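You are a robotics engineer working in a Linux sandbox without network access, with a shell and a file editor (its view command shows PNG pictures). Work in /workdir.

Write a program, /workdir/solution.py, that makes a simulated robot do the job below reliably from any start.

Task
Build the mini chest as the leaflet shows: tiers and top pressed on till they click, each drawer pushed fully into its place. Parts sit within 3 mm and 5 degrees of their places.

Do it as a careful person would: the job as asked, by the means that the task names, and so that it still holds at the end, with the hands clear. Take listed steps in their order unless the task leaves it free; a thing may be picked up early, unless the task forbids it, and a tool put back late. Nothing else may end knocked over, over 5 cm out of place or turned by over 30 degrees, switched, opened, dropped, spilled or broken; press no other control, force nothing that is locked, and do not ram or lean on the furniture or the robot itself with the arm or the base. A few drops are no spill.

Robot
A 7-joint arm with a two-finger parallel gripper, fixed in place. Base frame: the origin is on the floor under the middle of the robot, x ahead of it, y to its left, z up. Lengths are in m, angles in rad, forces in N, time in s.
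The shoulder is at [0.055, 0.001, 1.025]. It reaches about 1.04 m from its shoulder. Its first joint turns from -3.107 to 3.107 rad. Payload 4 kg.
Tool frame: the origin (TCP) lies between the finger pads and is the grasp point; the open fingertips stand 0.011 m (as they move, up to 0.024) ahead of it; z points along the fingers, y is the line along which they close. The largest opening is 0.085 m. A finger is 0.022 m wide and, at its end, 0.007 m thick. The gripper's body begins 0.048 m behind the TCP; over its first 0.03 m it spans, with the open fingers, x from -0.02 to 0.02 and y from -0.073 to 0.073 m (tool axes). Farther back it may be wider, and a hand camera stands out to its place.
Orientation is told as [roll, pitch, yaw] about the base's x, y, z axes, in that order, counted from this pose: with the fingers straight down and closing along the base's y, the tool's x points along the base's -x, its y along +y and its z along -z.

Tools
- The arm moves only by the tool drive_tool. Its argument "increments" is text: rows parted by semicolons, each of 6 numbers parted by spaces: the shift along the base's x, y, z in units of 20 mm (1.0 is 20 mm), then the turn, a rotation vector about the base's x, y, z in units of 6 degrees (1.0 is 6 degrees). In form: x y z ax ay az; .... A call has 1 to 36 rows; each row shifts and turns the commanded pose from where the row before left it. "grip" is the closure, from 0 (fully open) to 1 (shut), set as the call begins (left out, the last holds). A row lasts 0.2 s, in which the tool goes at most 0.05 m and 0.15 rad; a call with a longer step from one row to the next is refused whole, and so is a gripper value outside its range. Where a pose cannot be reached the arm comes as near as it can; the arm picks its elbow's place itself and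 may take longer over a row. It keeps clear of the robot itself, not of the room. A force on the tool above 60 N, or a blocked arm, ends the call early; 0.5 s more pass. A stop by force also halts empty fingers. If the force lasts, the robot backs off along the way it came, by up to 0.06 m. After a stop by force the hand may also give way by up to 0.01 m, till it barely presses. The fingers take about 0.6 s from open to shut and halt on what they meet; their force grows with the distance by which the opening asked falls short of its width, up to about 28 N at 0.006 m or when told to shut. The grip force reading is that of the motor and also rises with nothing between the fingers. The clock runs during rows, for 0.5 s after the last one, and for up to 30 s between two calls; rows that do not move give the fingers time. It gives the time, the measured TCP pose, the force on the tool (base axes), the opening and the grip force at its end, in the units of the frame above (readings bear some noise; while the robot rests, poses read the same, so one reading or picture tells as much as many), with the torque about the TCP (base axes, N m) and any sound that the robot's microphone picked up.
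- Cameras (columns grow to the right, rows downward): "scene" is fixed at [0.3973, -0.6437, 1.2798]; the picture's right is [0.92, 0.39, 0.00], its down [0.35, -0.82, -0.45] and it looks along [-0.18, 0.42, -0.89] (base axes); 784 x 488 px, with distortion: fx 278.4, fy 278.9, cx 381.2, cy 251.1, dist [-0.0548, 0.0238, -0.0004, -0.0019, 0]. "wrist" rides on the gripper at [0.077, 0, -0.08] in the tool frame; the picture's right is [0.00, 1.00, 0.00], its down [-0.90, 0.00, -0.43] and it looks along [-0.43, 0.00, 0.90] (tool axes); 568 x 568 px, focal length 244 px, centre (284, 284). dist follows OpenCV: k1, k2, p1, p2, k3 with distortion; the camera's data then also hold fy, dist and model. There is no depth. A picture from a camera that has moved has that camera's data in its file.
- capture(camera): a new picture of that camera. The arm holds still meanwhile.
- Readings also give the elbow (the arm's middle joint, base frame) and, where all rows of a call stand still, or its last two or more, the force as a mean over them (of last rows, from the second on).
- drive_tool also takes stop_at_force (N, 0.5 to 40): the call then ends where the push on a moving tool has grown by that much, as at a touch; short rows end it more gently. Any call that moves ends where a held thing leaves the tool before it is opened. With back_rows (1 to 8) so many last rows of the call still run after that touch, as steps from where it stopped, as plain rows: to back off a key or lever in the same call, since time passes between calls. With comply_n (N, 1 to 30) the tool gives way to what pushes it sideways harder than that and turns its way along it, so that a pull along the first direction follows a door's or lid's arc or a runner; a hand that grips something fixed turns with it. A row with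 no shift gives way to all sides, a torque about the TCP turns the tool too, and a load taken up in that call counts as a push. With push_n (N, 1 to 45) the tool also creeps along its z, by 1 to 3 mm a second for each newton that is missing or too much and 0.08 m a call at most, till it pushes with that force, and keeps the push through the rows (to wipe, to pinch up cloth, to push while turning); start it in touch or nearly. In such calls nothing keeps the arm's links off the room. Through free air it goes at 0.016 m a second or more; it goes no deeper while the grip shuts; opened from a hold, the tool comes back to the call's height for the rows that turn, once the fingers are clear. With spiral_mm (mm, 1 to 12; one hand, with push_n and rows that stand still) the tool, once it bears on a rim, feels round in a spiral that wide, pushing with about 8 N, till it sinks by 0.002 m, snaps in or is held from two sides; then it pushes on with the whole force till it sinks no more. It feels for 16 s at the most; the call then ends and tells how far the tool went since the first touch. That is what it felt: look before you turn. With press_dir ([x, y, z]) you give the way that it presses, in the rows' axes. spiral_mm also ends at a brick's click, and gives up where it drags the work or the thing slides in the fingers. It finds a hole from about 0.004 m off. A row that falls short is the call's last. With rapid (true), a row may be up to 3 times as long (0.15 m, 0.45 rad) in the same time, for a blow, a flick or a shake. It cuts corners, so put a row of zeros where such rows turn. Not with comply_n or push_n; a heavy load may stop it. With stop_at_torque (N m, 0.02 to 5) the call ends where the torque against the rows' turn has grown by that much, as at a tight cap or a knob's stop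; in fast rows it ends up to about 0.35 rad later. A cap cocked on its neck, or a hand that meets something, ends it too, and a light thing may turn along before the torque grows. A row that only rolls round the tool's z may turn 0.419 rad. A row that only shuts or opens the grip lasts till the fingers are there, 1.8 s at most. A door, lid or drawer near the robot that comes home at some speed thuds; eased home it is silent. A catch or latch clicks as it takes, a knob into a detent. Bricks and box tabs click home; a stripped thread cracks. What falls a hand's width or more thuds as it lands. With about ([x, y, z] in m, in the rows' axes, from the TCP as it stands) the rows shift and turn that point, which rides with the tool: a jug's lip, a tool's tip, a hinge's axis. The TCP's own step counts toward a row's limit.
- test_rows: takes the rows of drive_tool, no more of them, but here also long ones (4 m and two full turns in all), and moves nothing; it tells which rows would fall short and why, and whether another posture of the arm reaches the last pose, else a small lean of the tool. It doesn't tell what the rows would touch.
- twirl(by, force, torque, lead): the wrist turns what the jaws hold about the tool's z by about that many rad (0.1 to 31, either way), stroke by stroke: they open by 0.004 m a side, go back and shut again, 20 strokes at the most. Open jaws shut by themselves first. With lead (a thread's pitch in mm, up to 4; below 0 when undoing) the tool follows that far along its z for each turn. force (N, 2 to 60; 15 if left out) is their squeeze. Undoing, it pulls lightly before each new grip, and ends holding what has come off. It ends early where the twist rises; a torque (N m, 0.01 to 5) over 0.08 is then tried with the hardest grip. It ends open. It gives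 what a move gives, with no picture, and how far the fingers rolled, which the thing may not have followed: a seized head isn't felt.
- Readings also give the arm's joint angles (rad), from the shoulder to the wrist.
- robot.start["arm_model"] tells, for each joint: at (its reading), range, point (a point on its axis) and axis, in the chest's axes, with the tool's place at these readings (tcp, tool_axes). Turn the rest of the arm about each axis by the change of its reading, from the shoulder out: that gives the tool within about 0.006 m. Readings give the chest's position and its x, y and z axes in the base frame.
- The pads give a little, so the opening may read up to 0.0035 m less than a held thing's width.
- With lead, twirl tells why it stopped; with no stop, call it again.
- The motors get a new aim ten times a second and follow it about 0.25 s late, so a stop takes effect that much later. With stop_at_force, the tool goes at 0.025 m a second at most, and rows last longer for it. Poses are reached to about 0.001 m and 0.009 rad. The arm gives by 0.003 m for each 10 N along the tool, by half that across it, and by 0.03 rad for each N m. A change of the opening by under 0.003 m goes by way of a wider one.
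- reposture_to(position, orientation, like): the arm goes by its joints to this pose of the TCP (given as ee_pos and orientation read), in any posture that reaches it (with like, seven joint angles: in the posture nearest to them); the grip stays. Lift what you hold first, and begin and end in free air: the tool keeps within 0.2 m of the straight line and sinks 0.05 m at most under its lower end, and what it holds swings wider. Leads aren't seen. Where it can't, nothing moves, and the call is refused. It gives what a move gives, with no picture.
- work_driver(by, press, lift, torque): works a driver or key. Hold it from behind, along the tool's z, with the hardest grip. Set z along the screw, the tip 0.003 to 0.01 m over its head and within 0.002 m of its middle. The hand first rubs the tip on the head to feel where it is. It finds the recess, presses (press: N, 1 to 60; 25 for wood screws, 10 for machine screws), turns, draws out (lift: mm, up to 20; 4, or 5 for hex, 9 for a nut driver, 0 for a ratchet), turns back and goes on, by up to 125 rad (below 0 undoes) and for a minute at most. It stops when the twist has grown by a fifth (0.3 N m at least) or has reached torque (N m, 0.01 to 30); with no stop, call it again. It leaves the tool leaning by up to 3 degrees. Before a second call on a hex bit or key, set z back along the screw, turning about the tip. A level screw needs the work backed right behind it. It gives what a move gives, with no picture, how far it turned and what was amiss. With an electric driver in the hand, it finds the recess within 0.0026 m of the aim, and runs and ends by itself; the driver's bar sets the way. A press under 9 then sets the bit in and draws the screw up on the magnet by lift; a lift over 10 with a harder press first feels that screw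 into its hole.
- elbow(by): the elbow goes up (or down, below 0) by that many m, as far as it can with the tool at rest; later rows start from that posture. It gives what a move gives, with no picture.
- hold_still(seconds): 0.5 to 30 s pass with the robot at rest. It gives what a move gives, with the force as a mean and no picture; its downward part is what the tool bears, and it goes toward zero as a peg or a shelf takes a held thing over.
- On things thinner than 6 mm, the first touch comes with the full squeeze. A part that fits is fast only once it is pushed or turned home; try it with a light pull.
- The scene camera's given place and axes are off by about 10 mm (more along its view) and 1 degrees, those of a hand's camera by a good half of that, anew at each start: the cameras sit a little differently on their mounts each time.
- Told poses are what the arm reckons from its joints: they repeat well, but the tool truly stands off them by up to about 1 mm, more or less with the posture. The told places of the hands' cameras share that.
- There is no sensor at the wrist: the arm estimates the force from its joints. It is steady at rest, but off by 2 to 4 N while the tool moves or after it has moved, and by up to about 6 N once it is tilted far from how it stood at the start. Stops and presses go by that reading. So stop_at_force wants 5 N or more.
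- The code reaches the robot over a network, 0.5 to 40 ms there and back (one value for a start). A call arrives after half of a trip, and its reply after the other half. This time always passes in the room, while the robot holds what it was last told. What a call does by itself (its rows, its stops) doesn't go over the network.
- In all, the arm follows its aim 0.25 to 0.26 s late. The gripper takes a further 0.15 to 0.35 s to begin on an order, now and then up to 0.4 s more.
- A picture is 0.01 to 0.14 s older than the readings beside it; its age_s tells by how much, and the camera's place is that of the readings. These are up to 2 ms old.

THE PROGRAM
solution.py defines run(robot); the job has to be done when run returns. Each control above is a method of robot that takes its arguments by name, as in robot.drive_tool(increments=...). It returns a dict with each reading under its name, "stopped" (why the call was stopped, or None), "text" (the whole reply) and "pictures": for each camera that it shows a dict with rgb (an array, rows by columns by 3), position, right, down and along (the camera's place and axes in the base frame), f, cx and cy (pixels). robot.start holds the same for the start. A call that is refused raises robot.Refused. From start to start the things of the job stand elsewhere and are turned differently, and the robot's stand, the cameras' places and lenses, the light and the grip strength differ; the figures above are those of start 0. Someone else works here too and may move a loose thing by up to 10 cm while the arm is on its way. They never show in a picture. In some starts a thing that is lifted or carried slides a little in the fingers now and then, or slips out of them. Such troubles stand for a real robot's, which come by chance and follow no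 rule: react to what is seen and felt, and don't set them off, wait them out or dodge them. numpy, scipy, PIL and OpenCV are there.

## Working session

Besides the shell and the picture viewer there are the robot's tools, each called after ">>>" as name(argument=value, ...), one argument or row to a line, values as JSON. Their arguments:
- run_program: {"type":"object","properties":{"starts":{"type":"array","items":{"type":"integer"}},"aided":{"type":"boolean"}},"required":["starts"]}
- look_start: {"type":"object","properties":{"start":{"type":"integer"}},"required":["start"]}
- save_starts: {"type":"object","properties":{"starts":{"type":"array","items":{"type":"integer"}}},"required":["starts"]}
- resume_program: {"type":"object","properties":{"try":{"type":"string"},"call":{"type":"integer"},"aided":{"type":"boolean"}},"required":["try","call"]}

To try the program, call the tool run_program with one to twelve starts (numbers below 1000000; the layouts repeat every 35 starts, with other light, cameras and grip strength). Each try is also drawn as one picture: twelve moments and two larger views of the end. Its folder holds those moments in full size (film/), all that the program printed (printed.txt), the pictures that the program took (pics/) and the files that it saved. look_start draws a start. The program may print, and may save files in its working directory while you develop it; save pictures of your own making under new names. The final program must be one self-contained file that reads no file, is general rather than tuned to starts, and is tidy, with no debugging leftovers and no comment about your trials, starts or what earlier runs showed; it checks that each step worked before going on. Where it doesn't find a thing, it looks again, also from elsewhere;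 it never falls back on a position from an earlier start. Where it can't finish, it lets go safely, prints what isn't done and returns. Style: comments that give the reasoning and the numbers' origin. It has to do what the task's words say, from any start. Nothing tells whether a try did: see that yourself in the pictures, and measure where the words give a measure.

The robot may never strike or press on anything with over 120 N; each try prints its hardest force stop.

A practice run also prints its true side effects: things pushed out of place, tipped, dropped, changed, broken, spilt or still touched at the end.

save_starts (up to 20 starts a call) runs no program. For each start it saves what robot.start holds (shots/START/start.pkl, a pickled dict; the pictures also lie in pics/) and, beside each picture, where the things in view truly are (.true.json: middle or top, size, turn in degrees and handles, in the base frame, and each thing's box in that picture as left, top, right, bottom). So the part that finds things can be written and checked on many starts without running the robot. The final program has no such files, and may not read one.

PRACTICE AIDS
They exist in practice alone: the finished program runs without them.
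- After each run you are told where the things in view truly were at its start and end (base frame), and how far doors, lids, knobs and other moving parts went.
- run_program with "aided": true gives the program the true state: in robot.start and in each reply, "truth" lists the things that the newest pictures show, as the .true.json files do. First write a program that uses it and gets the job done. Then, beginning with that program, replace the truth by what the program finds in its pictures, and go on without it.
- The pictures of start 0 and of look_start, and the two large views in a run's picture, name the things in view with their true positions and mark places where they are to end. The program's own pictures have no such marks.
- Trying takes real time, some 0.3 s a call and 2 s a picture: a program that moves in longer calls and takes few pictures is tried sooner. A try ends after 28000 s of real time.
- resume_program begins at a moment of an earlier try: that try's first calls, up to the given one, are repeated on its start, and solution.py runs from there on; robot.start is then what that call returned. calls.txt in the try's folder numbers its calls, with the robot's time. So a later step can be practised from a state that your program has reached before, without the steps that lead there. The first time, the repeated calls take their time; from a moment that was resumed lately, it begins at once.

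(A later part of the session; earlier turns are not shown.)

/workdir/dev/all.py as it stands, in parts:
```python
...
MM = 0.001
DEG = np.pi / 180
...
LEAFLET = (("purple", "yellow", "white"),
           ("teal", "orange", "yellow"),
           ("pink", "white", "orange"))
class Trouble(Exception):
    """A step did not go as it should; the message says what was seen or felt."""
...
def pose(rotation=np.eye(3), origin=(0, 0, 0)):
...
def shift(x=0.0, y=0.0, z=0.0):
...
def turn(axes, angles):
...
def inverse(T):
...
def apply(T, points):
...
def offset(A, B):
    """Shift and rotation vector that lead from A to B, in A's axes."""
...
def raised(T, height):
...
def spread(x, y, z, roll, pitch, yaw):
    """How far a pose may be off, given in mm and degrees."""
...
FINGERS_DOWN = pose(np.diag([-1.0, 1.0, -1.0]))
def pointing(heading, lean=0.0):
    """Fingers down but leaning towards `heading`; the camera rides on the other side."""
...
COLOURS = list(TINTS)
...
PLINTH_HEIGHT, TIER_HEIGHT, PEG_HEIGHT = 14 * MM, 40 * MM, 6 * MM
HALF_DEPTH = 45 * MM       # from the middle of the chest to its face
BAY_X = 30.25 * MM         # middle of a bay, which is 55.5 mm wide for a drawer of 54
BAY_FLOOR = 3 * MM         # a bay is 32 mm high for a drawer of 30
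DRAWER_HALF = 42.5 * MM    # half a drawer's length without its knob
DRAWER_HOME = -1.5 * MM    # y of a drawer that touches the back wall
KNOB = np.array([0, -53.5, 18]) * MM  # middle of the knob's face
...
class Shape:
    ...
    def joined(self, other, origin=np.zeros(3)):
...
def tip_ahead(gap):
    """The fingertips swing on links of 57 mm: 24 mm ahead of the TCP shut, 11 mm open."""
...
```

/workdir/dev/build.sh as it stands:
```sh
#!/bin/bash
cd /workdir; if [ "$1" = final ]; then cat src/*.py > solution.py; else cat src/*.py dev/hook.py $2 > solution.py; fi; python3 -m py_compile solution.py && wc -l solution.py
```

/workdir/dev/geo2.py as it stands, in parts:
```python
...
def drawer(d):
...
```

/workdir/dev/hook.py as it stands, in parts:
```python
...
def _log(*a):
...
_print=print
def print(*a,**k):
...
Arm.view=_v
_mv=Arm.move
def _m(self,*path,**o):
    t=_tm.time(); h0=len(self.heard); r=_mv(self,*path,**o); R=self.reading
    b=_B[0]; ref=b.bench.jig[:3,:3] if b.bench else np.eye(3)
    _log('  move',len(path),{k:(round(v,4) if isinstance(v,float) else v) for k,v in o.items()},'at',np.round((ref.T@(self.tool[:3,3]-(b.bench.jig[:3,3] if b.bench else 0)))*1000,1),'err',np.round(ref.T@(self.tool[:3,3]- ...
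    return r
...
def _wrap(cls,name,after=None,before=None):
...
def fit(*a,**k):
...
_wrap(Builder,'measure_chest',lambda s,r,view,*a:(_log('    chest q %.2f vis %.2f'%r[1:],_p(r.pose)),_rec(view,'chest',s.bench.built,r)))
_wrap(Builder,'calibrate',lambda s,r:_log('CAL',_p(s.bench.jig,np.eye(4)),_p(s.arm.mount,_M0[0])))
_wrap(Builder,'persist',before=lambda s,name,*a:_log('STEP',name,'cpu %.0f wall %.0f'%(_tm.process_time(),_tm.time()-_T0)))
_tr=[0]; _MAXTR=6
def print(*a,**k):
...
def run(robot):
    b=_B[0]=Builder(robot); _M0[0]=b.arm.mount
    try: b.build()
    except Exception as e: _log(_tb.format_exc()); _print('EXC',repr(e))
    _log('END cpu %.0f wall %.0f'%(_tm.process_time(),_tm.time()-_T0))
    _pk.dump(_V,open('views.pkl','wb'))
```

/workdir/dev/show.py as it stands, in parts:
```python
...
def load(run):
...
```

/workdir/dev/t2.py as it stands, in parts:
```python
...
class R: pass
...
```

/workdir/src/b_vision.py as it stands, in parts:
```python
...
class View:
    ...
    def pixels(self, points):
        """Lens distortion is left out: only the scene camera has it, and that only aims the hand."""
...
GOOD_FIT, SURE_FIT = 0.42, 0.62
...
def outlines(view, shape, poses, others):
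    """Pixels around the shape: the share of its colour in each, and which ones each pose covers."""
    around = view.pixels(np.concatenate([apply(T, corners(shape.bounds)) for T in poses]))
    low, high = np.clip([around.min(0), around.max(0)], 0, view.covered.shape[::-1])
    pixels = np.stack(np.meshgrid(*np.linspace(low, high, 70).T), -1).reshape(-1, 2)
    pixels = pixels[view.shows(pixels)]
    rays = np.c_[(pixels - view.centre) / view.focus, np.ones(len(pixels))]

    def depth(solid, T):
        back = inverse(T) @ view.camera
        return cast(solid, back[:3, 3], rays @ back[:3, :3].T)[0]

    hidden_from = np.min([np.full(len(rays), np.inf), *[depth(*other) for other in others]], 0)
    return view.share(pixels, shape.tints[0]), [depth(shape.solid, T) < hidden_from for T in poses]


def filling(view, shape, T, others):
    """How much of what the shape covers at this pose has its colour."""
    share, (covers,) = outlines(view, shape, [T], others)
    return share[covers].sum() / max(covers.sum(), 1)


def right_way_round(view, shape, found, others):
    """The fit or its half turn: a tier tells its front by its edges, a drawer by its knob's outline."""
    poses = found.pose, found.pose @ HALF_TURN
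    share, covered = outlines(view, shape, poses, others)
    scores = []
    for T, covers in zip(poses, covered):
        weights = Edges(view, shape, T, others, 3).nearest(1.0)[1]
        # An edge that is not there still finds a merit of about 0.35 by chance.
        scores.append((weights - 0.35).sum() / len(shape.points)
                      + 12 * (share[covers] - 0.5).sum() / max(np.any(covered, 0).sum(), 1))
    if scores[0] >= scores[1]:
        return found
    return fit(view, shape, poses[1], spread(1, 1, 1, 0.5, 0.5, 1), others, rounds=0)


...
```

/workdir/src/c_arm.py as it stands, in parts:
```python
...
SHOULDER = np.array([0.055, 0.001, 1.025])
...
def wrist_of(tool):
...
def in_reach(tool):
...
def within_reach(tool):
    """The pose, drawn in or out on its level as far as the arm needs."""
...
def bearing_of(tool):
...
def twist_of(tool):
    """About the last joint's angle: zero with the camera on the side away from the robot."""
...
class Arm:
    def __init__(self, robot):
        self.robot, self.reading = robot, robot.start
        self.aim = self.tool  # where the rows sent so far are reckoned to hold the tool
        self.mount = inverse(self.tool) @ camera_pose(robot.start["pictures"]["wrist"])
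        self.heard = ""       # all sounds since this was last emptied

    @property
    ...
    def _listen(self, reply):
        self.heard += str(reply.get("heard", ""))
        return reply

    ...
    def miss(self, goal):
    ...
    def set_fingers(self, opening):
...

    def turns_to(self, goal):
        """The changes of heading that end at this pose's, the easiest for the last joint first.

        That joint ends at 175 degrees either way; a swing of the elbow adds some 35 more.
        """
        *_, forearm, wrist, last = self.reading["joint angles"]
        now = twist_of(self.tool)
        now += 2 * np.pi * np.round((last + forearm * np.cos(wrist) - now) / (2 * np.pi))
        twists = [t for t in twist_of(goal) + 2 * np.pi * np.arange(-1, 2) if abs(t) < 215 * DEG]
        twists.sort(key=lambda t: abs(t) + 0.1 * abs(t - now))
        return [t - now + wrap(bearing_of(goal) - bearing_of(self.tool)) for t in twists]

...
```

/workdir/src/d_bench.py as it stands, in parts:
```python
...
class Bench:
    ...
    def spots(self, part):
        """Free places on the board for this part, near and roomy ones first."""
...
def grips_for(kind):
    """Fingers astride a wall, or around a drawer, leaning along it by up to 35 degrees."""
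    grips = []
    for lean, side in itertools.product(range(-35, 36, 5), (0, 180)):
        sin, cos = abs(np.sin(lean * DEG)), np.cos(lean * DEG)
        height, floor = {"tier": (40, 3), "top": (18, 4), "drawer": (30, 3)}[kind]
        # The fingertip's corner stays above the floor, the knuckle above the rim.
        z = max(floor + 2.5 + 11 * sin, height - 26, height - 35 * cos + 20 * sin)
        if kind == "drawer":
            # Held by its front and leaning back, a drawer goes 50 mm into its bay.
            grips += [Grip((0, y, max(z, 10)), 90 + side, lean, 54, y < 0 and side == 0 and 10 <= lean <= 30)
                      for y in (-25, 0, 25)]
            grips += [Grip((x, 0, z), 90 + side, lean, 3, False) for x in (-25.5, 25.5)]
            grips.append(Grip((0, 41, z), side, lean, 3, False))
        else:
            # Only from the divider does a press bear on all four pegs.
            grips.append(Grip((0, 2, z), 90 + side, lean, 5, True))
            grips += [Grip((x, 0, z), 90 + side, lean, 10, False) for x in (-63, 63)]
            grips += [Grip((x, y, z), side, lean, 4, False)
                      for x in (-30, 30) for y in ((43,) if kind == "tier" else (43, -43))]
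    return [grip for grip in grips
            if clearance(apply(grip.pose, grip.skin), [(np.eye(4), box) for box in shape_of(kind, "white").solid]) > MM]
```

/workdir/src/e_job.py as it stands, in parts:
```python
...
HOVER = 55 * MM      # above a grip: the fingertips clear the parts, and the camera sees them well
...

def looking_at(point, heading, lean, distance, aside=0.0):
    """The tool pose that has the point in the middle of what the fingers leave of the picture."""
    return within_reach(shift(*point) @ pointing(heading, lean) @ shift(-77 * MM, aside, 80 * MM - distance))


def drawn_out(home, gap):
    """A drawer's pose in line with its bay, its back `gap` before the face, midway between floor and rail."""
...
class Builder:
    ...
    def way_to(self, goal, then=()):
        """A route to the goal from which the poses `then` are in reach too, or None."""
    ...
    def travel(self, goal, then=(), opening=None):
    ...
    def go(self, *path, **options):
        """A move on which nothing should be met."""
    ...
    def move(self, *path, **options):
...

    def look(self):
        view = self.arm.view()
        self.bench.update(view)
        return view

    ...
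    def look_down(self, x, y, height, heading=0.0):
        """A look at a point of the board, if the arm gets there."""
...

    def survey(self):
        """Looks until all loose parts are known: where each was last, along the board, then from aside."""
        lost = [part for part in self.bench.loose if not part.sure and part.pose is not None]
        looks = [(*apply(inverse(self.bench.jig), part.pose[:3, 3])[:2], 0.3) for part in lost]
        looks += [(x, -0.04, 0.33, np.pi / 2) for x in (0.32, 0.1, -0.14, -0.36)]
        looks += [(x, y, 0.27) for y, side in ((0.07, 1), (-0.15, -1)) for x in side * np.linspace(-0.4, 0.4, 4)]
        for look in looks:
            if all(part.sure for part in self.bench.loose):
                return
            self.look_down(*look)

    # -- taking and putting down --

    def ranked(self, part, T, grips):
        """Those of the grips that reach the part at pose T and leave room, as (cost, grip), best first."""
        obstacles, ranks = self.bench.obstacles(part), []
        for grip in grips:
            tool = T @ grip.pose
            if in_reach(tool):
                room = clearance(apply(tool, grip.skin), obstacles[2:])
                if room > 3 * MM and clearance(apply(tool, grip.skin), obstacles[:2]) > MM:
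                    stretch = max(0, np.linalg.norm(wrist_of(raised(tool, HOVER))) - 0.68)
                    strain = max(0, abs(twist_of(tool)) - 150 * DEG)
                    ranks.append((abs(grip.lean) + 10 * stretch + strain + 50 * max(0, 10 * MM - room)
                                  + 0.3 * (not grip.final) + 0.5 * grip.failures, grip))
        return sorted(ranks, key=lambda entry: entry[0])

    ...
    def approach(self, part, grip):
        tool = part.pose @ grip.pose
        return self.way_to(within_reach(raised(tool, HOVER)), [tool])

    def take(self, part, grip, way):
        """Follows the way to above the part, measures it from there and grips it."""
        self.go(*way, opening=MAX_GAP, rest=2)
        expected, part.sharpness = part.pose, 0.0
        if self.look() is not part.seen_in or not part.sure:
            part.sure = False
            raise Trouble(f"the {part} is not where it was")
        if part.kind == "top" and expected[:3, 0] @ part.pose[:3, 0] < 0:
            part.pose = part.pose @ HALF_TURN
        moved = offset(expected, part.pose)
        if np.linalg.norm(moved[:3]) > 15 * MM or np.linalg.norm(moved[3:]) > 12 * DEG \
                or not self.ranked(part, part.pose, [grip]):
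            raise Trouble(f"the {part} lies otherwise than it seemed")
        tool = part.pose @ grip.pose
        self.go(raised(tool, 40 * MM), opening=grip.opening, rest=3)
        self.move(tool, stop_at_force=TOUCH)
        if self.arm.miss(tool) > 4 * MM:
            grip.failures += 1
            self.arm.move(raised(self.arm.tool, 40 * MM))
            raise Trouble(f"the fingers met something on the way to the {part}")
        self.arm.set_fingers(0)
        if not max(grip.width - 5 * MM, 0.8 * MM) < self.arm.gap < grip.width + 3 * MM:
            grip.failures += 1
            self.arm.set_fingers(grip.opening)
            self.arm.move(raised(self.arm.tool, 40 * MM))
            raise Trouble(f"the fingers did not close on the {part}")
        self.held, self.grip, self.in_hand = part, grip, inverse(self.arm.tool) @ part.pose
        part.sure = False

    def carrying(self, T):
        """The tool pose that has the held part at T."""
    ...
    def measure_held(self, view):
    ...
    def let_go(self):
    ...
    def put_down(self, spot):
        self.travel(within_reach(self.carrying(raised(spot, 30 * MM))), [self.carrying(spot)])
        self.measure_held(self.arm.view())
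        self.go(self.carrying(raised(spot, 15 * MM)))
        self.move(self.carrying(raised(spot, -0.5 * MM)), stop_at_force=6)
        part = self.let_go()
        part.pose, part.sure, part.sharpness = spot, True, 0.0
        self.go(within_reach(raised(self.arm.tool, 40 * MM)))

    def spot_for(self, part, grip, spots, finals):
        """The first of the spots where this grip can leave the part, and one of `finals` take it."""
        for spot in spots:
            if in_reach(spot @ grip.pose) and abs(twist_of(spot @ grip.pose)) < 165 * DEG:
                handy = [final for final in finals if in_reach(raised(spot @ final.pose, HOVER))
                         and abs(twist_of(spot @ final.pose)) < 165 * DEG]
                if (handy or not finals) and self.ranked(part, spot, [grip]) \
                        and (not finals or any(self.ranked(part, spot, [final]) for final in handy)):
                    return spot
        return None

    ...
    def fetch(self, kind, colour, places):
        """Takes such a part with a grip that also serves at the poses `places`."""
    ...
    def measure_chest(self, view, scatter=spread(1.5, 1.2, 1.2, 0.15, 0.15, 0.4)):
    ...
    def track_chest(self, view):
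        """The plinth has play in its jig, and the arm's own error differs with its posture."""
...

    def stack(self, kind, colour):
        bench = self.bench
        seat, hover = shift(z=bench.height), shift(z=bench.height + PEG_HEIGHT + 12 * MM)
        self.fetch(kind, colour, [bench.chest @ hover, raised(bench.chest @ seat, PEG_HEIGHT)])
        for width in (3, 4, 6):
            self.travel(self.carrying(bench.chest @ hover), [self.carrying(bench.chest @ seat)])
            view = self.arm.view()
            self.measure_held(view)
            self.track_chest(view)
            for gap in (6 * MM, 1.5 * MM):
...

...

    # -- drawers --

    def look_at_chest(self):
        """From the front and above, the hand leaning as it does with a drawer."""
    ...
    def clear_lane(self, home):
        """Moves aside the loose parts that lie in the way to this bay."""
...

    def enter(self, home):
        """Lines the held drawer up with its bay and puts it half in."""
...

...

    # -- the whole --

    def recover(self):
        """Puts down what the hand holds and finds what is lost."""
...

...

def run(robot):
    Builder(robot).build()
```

```bash
cd /workdir; python3 - <<'EOF'
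def sub(p,a,b,new):
    s=open(p).read(); i=s.index(a); j=s.index(b,i) if b else len(s); open(p,'w').write(s[:i]+new+s[j:])
def rep(p,a,b):
    s=open(p).read(); assert s.count(a)==1,(a,s.count(a)); open(p,'w').write(s.replace(a,b))

# ---- vision: glare
p='src/b_vision.py'
rep(p,'''    """Pixels around the shape: the share of its colour in each, and which ones each pose covers."""''','''    """Pixels around the shape, and which of them it covers at each of the poses."""''')
rep(p,"    return view.share(pixels, shape.tints[0]), [depth(shape.solid, T) < hidden_from for T in poses]","    return pixels, [depth(shape.solid, T) < hidden_from for T in poses]")
sub(p,"def filling(","def right_way_round",'''def filling(view, shape, T, others):
    """How much of what the shape covers at this pose has its colour."""
    pixels, (covers,) = outlines(view, shape, [T], others)
    share = view.share(pixels[covers], shape.tints[0])
    if COLOURS[shape.tints[0]] != "white":
        # Glare washes a colour out until it looks like wood or white.
        share = share + 0.6 * sum(view.share(pixels[covers], COLOURS.index(pale)) for pale in ("wood", "white"))
    return share.sum() / max(len(share), 1)


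''')
rep(p,"    share, covered = outlines(view, shape, poses, others)\n","    pixels, covered = outlines(view, shape, poses, others)\n    share = view.share(pixels, shape.tints[0])\n")

# ---- arm
p='src/c_arm.py'
rep(p,'''        self.heard = ""       # all sounds since this was last emptied\n''','''        self.snaps = self.pops = 0  # how often a joint was heard to click home, and to let go\n''')
rep(p,'''        self.heard += str(reply.get("heard", ""))\n''','''        heard = str(reply.get("heard", ""))\n        self.snaps += heard.count("snap")\n        self.pops += heard.count("pop")\n''')
rep(p,'''    def turns_to(self, goal):''','''    def press(self, depth):
        """Aims this much lower for a moment; the arm's give makes 1.6 N or more of each millimetre.

        Under a load the hand also strains away from the robot, with a quarter of that load.
        Some 5 N sideways at its top pry the chest's joints open, so the press leans inwards.
        """
        start, bearing = self.aim, bearing_of(self.aim)
        low = shift(-0.15 * depth * np.cos(bearing), -0.15 * depth * np.sin(bearing), -depth) @ start
        self.move(low, low, low, start, step=2 * MM)

    @property
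    def contorted(self):
        """Whether the elbow has swung far aside or the wrist has flipped, as happens close to the robot."""
        _, _, upper_arm, _, forearm, _, _ = self.reading["joint angles"]
        return max(abs(upper_arm), abs(forearm)) > 60 * DEG

    def reposture(self, goal):
        """Goes there by the joints, ending with the elbow up and the wrist in the arm's plane."""
        orientation = Rotation.from_matrix((goal @ FINGERS_DOWN)[:3, :3]).as_euler("xyz")
        like = [float(bearing_of(goal)), 0.3, 0, 1.5, 0, 1.35, float(twist_of(goal))]
        self.reading = self._listen(self.robot.reposture_to(position=goal[:3, 3].tolist(),
                                                            orientation=orientation.tolist(), like=like))
        self.aim = self.tool

    def turns_to(self, goal):''')

# ---- bench
p='src/d_bench.py'
rep(p,"z = max(floor + 2.5 + 11 * sin,","z = max(floor + 3.5 + 11 * sin,")

# ---- job
p='src/e_job.py'
sub(p,"HOVER =","def looking_at",'''HOVER = 55 * MM      # back from a grip: the fingertips clear the parts, and the camera sees them well
STAGING = 15 * MM    # between a drawer and the chest's face while it is lined up
INSERTION = 50 * MM  # more than half a drawer, so that it stays when let go
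TOUCH = 9            # N; the force reading drifts by up to 4 N while the arm moves
PUSH_LEAN = 30 * DEG  # keeps the hand's body off the chest while the fingertips are at its face
JOINTS = len(LEAFLET) + 1


def backed_off(tool, distance):
    return within_reach(tool @ shift(z=-distance))


''')
rep(p,'''    def look(self):''','''    def straighten(self):
        """Rows cannot undo a contorted posture. The joints can, high up and in front of the board."""
        bearing = bearing_of(self.bench.jig)
        free = shift(*SHOULDER[:2], self.bench.level + 0.35) @ turn("z", bearing) @ shift(0.4)
        tool = self.arm.tool
        self.arm.move(within_reach(raised(tool, free[2, 3] - tool[2, 3])), pose(tool[:3, :3], free[:3, 3]))
        if self.arm.miss(free) > 0.05:
            raise Trouble("the arm finds no room to straighten")
        self.arm.reposture(free @ pointing(np.pi))

    def look(self):''')
sub(p,"    def survey(self):","    # -- taking and putting down --",'''    def survey(self):
        """Looks until all loose parts are known: where each was last, along the board, then from aside."""
        for part in self.bench.loose:
            if not part.sure and part.pose is not None:
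                self.look_down(*apply(inverse(self.bench.jig), part.pose[:3, 3])[:2], 0.3)
        looks = [(x, -0.04, 0.33, np.pi / 2) for x in (0.32, 0.1, -0.14, -0.36)]
        looks += [(x, y, 0.27) for y, side in ((0.07, 1), (-0.15, -1)) for x in side * np.linspace(-0.4, 0.4, 4)]
        for look in looks:
            if all(part.sure for part in self.bench.loose):
                return
            self.look_down(*look)

''')
rep(p,"np.linalg.norm(wrist_of(raised(tool, HOVER))) - 0.68)","np.linalg.norm(wrist_of(tool)) - 0.675)")
rep(p,"        return self.way_to(within_reach(raised(tool, HOVER)), [tool])","        return self.way_to(backed_off(tool, HOVER), [tool])")
sub(p,"        self.go(raised(tool, 40 * MM), opening=grip.opening","        self.held, self.grip, self.in_hand = part",'''        ready = backed_off(tool, 45 * MM)
        self.go(ready, opening=grip.opening, rest=3)
        self.move(tool, stop_at_force=TOUCH)
        if self.arm.miss(tool) > 4 * MM:
            grip.failures += 1
            self.arm.move(ready)
            raise Trouble(f"the fingers met something on the way to the {part}")
        self.arm.set_fingers(0)
        if not max(grip.width - 5 * MM, 0.8 * MM) < self.arm.gap < grip.width + 3 * MM:
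            grip.failures += 1
            self.arm.set_fingers(grip.opening)
            self.arm.move(ready)
            raise Trouble(f"the fingers did not close on the {part}")
''')
rep(p,"        self.go(within_reach(raised(self.arm.tool, 40 * MM)))","        self.go(backed_off(self.arm.tool, 45 * MM))")
rep(p,"if in_reach(raised(spot @ final.pose, HOVER))","if in_reach(spot @ final.pose)")
sub(p,"    def stack(self","    # -- drawers --",'''    def click_on(self, seat):
        """Lines the held part up with the pegs, lowers it onto them and presses till it clicks."""
        def tool(height, aside=np.eye(4)):
            return self.carrying(self.bench.chest @ aside @ raised(seat, height))

        snaps = self.arm.snaps
        # The holes leave the pegs less than a millimetre, so later tries feel around by that much.
        for x, y in ((0, 0), (0, 0), (1, 0), (-1, 0), (0, 1), (0, -1)):
            aside = shift(x * MM, y * MM)
            self.travel(tool(PEG_HEIGHT + 12 * MM), [tool(0)])
            view = self.arm.view()
            self.measure_held(view)
            self.track_chest(view)
            # On the pegs the part comes to rest 1 mm high, and some 5 N take it the rest of the way.
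            for height in (PEG_HEIGHT + 6 * MM, PEG_HEIGHT + 2 * MM, 1 * MM):
                self.move(tool(height, aside), step=4 * MM)
            if self.arm.miss(tool(1 * MM, aside)) < 2.5 * MM:
                for depth in (6 * MM, 10 * MM):
                    if self.arm.snaps == snaps:
                        self.arm.press(depth)
            if self.arm.snaps > snaps:
                return
            self.move(raised(self.arm.tool, 20 * MM))
        raise Trouble(f"the {self.held} does not click on")

    def stack(self, kind, colour):
        bench = self.bench
        seat = shift(z=bench.height)
        self.fetch(kind, colour, [bench.chest @ raised(seat, PEG_HEIGHT + gap) for gap in (12 * MM, 0)])
        self.click_on(seat)
        part = self.let_go()
        bench.loose.remove(part)
        bench.built = bench.built.joined(part.shape, seat[:3, 3])
        bench.height += TIER_HEIGHT
        self.arm.move(backed_off(self.arm.tool, 45 * MM))

''')
sub(p,"    def enter(self, home):","    # -- the whole --",'''    def depth_in_bay(self, drawer, chest):
        """How far the back of a drawer at this pose is behind the chest's face."""
        return apply(inverse(chest) @ drawer, np.array([0, DRAWER_HALF, 15 * MM]))[1] + HALF_DEPTH

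    def withdraw(self, distance):
        self.arm.move(shift(*-distance * self.bench.chest[:3, 1]) @ self.arm.tool, step=10 * MM)

    def enter(self, home):
        """Lines the held drawer up with its bay and puts it half in."""
        def tool(gap, aside=np.eye(4)):
            return self.carrying(self.bench.chest @ aside @ drawn_out(home, gap))

        self.travel(raised(tool(STAGING), 20 * MM), [tool(STAGING), tool(-INSERTION)])
        self.go(tool(STAGING), stop_at_force=TOUCH)
        for x, z in ((0, 0), (0, 0), (0.8, 0), (-0.8, 0), (0, 0.8), (0, -0.8)):
            aside = shift(x * MM, 0, z * MM)
            view = self.arm.view()
            self.measure_held(view)
            self.track_chest(view)
            for gap in (9, 6, 3):
                self.move(tool(gap * MM, aside), step=10 * MM)
            # A drawer that misses tilts the chest before it is felt, so a picture has to tell.
            self.move(tool(-6 * MM, aside), stop_at_force=6, step=2 * MM)
            view = self.arm.view()
            self.measure_held(view)
            chest = self.measure_chest(view, spread(1, 2, 2, 3, 0.5, 1)).pose
            if self.depth_in_bay(view.tool @ self.in_hand, chest) > 3 * MM:
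                self.move(tool(-INSERTION, aside), stop_at_force=TOUCH, step=5 * MM)
                if self.arm.miss(tool(-INSERTION, aside)) < 6 * MM:
                    return
            self.withdraw(self.depth_in_bay(self.arm.tool @ self.in_hand, self.bench.chest) + STAGING)
        raise Trouble(f"the {self.held} does not go into its bay")

    def insert(self, home, colour):
        bench = self.bench
        self.clear_lane(home)
        self.fetch("drawer", colour, [bench.chest @ drawn_out(home, gap) for gap in (STAGING, -INSERTION)])
        part = self.held
        try:
            self.enter(home)
        except Trouble:
            # Whatever comes next starts upwards, so the hand first has to come out of the bay.
            there = offset(bench.chest @ home, self.arm.tool @ self.in_hand)
            depth = self.depth_in_bay(self.arm.tool @ self.in_hand, bench.chest)
            if np.abs(there[[0, 2]]).max() > 10 * MM or depth < 0:
                raise
            self.withdraw(depth + STAGING)
            if self.held:
                raise
        bench.loose.remove(part)
        bench.drawers.append((part, home))
        if self.held:
            self.let_go()
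            self.push_home(home, self.grip.lean, home[1, 3] - drawn_out(home, -INSERTION)[1, 3], 1.5 * MM)

    def fingertip_at(self, point, lean=PUSH_LEAN):
        """The tool pose that has the leading edge of the shut fingers at this point of the chest."""
        return self.bench.chest @ shift(*point) @ pointing(np.pi / 2, lean) @ shift(11 * MM, 0, -tip_ahead(0))

    def push_home(self, home, lean, out, beyond):
        """Pushes the knob with shut fingers, from `out` before its place to `beyond` it."""
        def tool(y):
            return self.fingertip_at(home[:3, 3] + KNOB + (0, y, 0), lean)

        self.go(tool(-out - 8 * MM), step=15 * MM)
        self.arm.set_fingers(0)
        if not self.move(tool(-4 * MM), stop_at_force=TOUCH, step=5 * MM):
            self.move(tool(beyond), stop_at_force=6, step=1.5 * MM)
        self.withdraw(20 * MM)

    def standing_out(self, view, part, home):
        """How far a drawer stands out of its place; infinite if its edges do not show."""
        chest = self.bench.chest
        others = [(self.bench.built.solid, chest)]
        fits = [fit(view, part.shape, chest @ home @ shift(y=-out), spread(0.7, 4, 0.7, 0.5, 0.5, 0.5), others)
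                for out in np.array([0, 10, 20, 30, 40]) * MM]
        found = max(fits, key=lambda found: found.quality)
        return -offset(chest @ home, found.pose)[1] if found.quality > GOOD_FIT else np.inf

    def close(self, part, home, view):
        """Checks in the view that the drawer is home, and pushes again if not. Returns the last view."""
        bench = self.bench
        for beyond in (2.5 * MM, 3.5 * MM, None):
            if filling(view, part.shape, bench.chest @ home, [(bench.built.solid, bench.chest)]) < 0.5:
                bench.drawers = [entry for entry in bench.drawers if entry[0] is not part]
                bench.loose.append(part)
                raise Trouble(f"the {part} is not in its bay")
            out = self.standing_out(view, part, home)
            if out < 2 * MM:
                return view
            if beyond:
                out = min(out, 2 * DRAWER_HALF)
                self.travel(self.fingertip_at(home[:3, 3] + KNOB - (0, out + 12 * MM, 0)), opening=0)
                self.push_home(home, PUSH_LEAN, out, beyond)
                view = self.look_at_chest()
        raise Trouble(f"the {part} does not go fully home")

    def fill(self, row, side, colour):
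        home = shift(side * BAY_X, DRAWER_HOME, PLINTH_HEIGHT + row * TIER_HEIGHT + BAY_FLOOR)
        if not any(np.allclose(home, place) for _, place in self.bench.drawers):
            self.insert(home, colour)
        self.close(*self.bench.drawers[-1], self.look_at_chest())

    def finish(self):
        """Presses again where a joint may have let go, then checks all drawers once more.

        A joint clicks only when its own part is pressed: the top on its divider, a tier
        through the knob of a drawer.
        """
        bench = self.bench
        # Where the fingers' leading edge is when their slanted end touches.
        points = [np.array([0, 15 * MM, bench.built.bounds[1, 2] + 11 * MM])]
        points += [home[:3, 3] + KNOB + (0, 7 * MM, 10 * MM) for _, home in bench.drawers[::-2]]
        for point in points:
            if self.arm.snaps - self.arm.pops < JOINTS:
                before = self.fingertip_at(np.array([point[0], -80 * MM, point[2] + 5 * MM]))
                self.travel(before, opening=0)
                self.go(self.fingertip_at(point + (0, 0, 5 * MM)), self.fingertip_at(point), step=10 * MM)
                self.arm.press(5 * MM)
                self.go(self.fingertip_at(point + (0, 0, 5 * MM)), before, step=10 * MM)
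        view = self.look_at_chest()
        for part, home in bench.drawers:
            view = self.close(part, home, view)
        if self.arm.snaps - self.arm.pops < JOINTS:
            raise Trouble("a joint was heard to let go and does not click again")

''')
sub(p,"    def recover(self):","def run(robot)",'''    def recover(self, thorough):
        """Puts down what the hand holds, finds what is lost, and if `thorough` sees all parts anew."""
        if self.held:
            self.held.pose = self.arm.tool @ self.in_hand
            spot = self.spot_for(self.held, self.grip, self.bench.spots(self.held), [])
            if spot is None:
                raise Trouble(f"there is no place to put the {self.held} down")
            self.put_down(spot)
        if self.arm.contorted:
            self.straighten()
        if thorough:
            for part in self.bench.loose:
                part.sure = False
        self.survey()

    def persist(self, name, step, *arguments):
        for attempt in range(12):
            try:
                if self.bench and step != self.calibrate:
                    self.recover(thorough=attempt % 4 == 3)
                step(*arguments)
                return True
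            except (Trouble, self.robot.Refused) as trouble:
                print(f"{name}: {trouble}")
        return False

    def build(self):
        steps = [("finding the plinth", self.calibrate)]
        steps += [(f"{row[0]} tier", self.stack, "tier", row[0]) for row in LEAFLET]
        steps += [("top", self.stack, "top", "white"), ("look at the chest", self.look_at_chest)]
        steps += [(f"{('left', 'right')[side > 0]} drawer of row {row + 1}", self.fill, row, side, colour)
                  for row in range(3) for side, colour in zip((-1, 1), LEAFLET[row][1:])]
        steps.append(("last check", self.finish))
        for done, step in enumerate(steps):
            if not self.persist(*step):
                print("Not done:", ", ".join(name for name, *_ in steps[done:]))
                return
        print("The chest is built.")


''')

p='dev/hook.py'
rep(p,"t=_tm.time(); h0=len(self.heard); r=","t=_tm.time(); _H.clear(); r=")
rep(p,"'q7',R['joint angles'][6],'elb',R['elbow'][2],self.heard[h0:].upper(),","'q',np.round(R['joint angles'],1)[[2,4,5,6]],' '.join(_H).upper(),")
rep(p,"_mv=Arm.move\n","""_H=[]; _li=Arm._listen
def _l(self,reply):
    if reply.get('heard'): _H.append(str(reply['heard'])); _log('HEARD',reply['heard'])
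    return _li(self,reply)
Arm._listen=_l
_mv=Arm.move
""")
rep(p,"_wrap(Builder,'calibrate',","_wrap(Builder,'standing_out',lambda s,r,view,part,home:_log('OUT',part,round(r*1000,1),'fill %.2f'%filling(view,part.shape,s.bench.chest@home,[(s.bench.built.solid,s.bench.chest)])))\n_wrap(Arm,'reposture',lambda s,r,g:_log('REPOSTURE',s.reading['joint angles'],s.reading['stopped'],round(s.miss(g)*1000)))\n_wrap(Arm,'press',before=lambda s,d:_log('PRESS',d))\n_wrap(Builder,'calibrate',")
rep(p,"_MAXTR=6","_MAXTR=10")
rep(p,"    _log('END cpu","    _log('JOINTS',b.arm.snaps,b.arm.pops); _print('joints',b.arm.snaps,b.arm.pops)\n    _log('END cpu")
EOF
dev/build.sh dev; python3 dev/t2.py 2>&1 | tail -5
```

```text
1577 solution.py
{'tier': (134, 30), 'top': (210, 30), 'drawer': (176, 5)} 0.5521450042724609
tier [-35, -30, -25, -20, -15, -10, -5, 0, 5, 10, 15, 20, 25, 30, 35] [(4, 0), (4, 5), (4, 10), (4, 15), (4, 20), (4, 25), (4, 30), (4, 35), (5, 0), (5, 5), (5, 10), (5, 15), (5, 20), (5, 25), (5, 30), (5, 35), (10, 0), (10, 5), (10, 10), (10, 15), (10, 20), (10, 25), (10, 30), (10, 35)]
top [-35, -30, -25, -20, -15, -10, -5, 0, 5, 10, 15, 20, 25, 30, 35] [(4, 0), (4, 5), (4, 10), (4, 15), (4, 20), (4, 25), (4, 30), (4, 35), (5, 0), (5, 5), (5, 10), (5, 15), (5, 20), (5, 25), (5, 30), (5, 35), (10, 0), (10, 5), (10, 10), (10, 15), (10, 20), (10, 25), (10, 30), (10, 35)]
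drawer [10, 15, 20, 25, 30] [(3, 0), (3, 5), (3, 10), (3, 15), (3, 20), (3, 25), (3, 30), (3, 35), (54, 0), (54, 5), (54, 10), (54, 15), (54, 20), (54, 25), (54, 30), (54, 35)]
0 ? 0 11 | 1 -19 13 | 2 -14 12 | 3 5 13 | 4 15 12 | 5 ? 0 10 | 6 19 13 | 7 6 12 | 8 ? 0 12 | 9 -2 12 | 10 -2 12 | 11 18 13 | 12 10 12 | 13 ? 0 11 | 14 -18 12 | 15 ? 0 11 | 16 ? 0 11 | 17 16 13 | 18 ? 0 11 | 19 ? 0 10 | 20 ? 1 11 | 21 21 13 | 22 9 13 | 23 -10 12 | 24 -26 12 | 25 ? 0 12 | 26 ? 1 11 | 27 ? 0 10 | 28 -15 12 | 29 5 12 | 30 -16 13 | 31 -19 12 | 32 -7 13 | 33 9 13 | 34 17 13 | 
```

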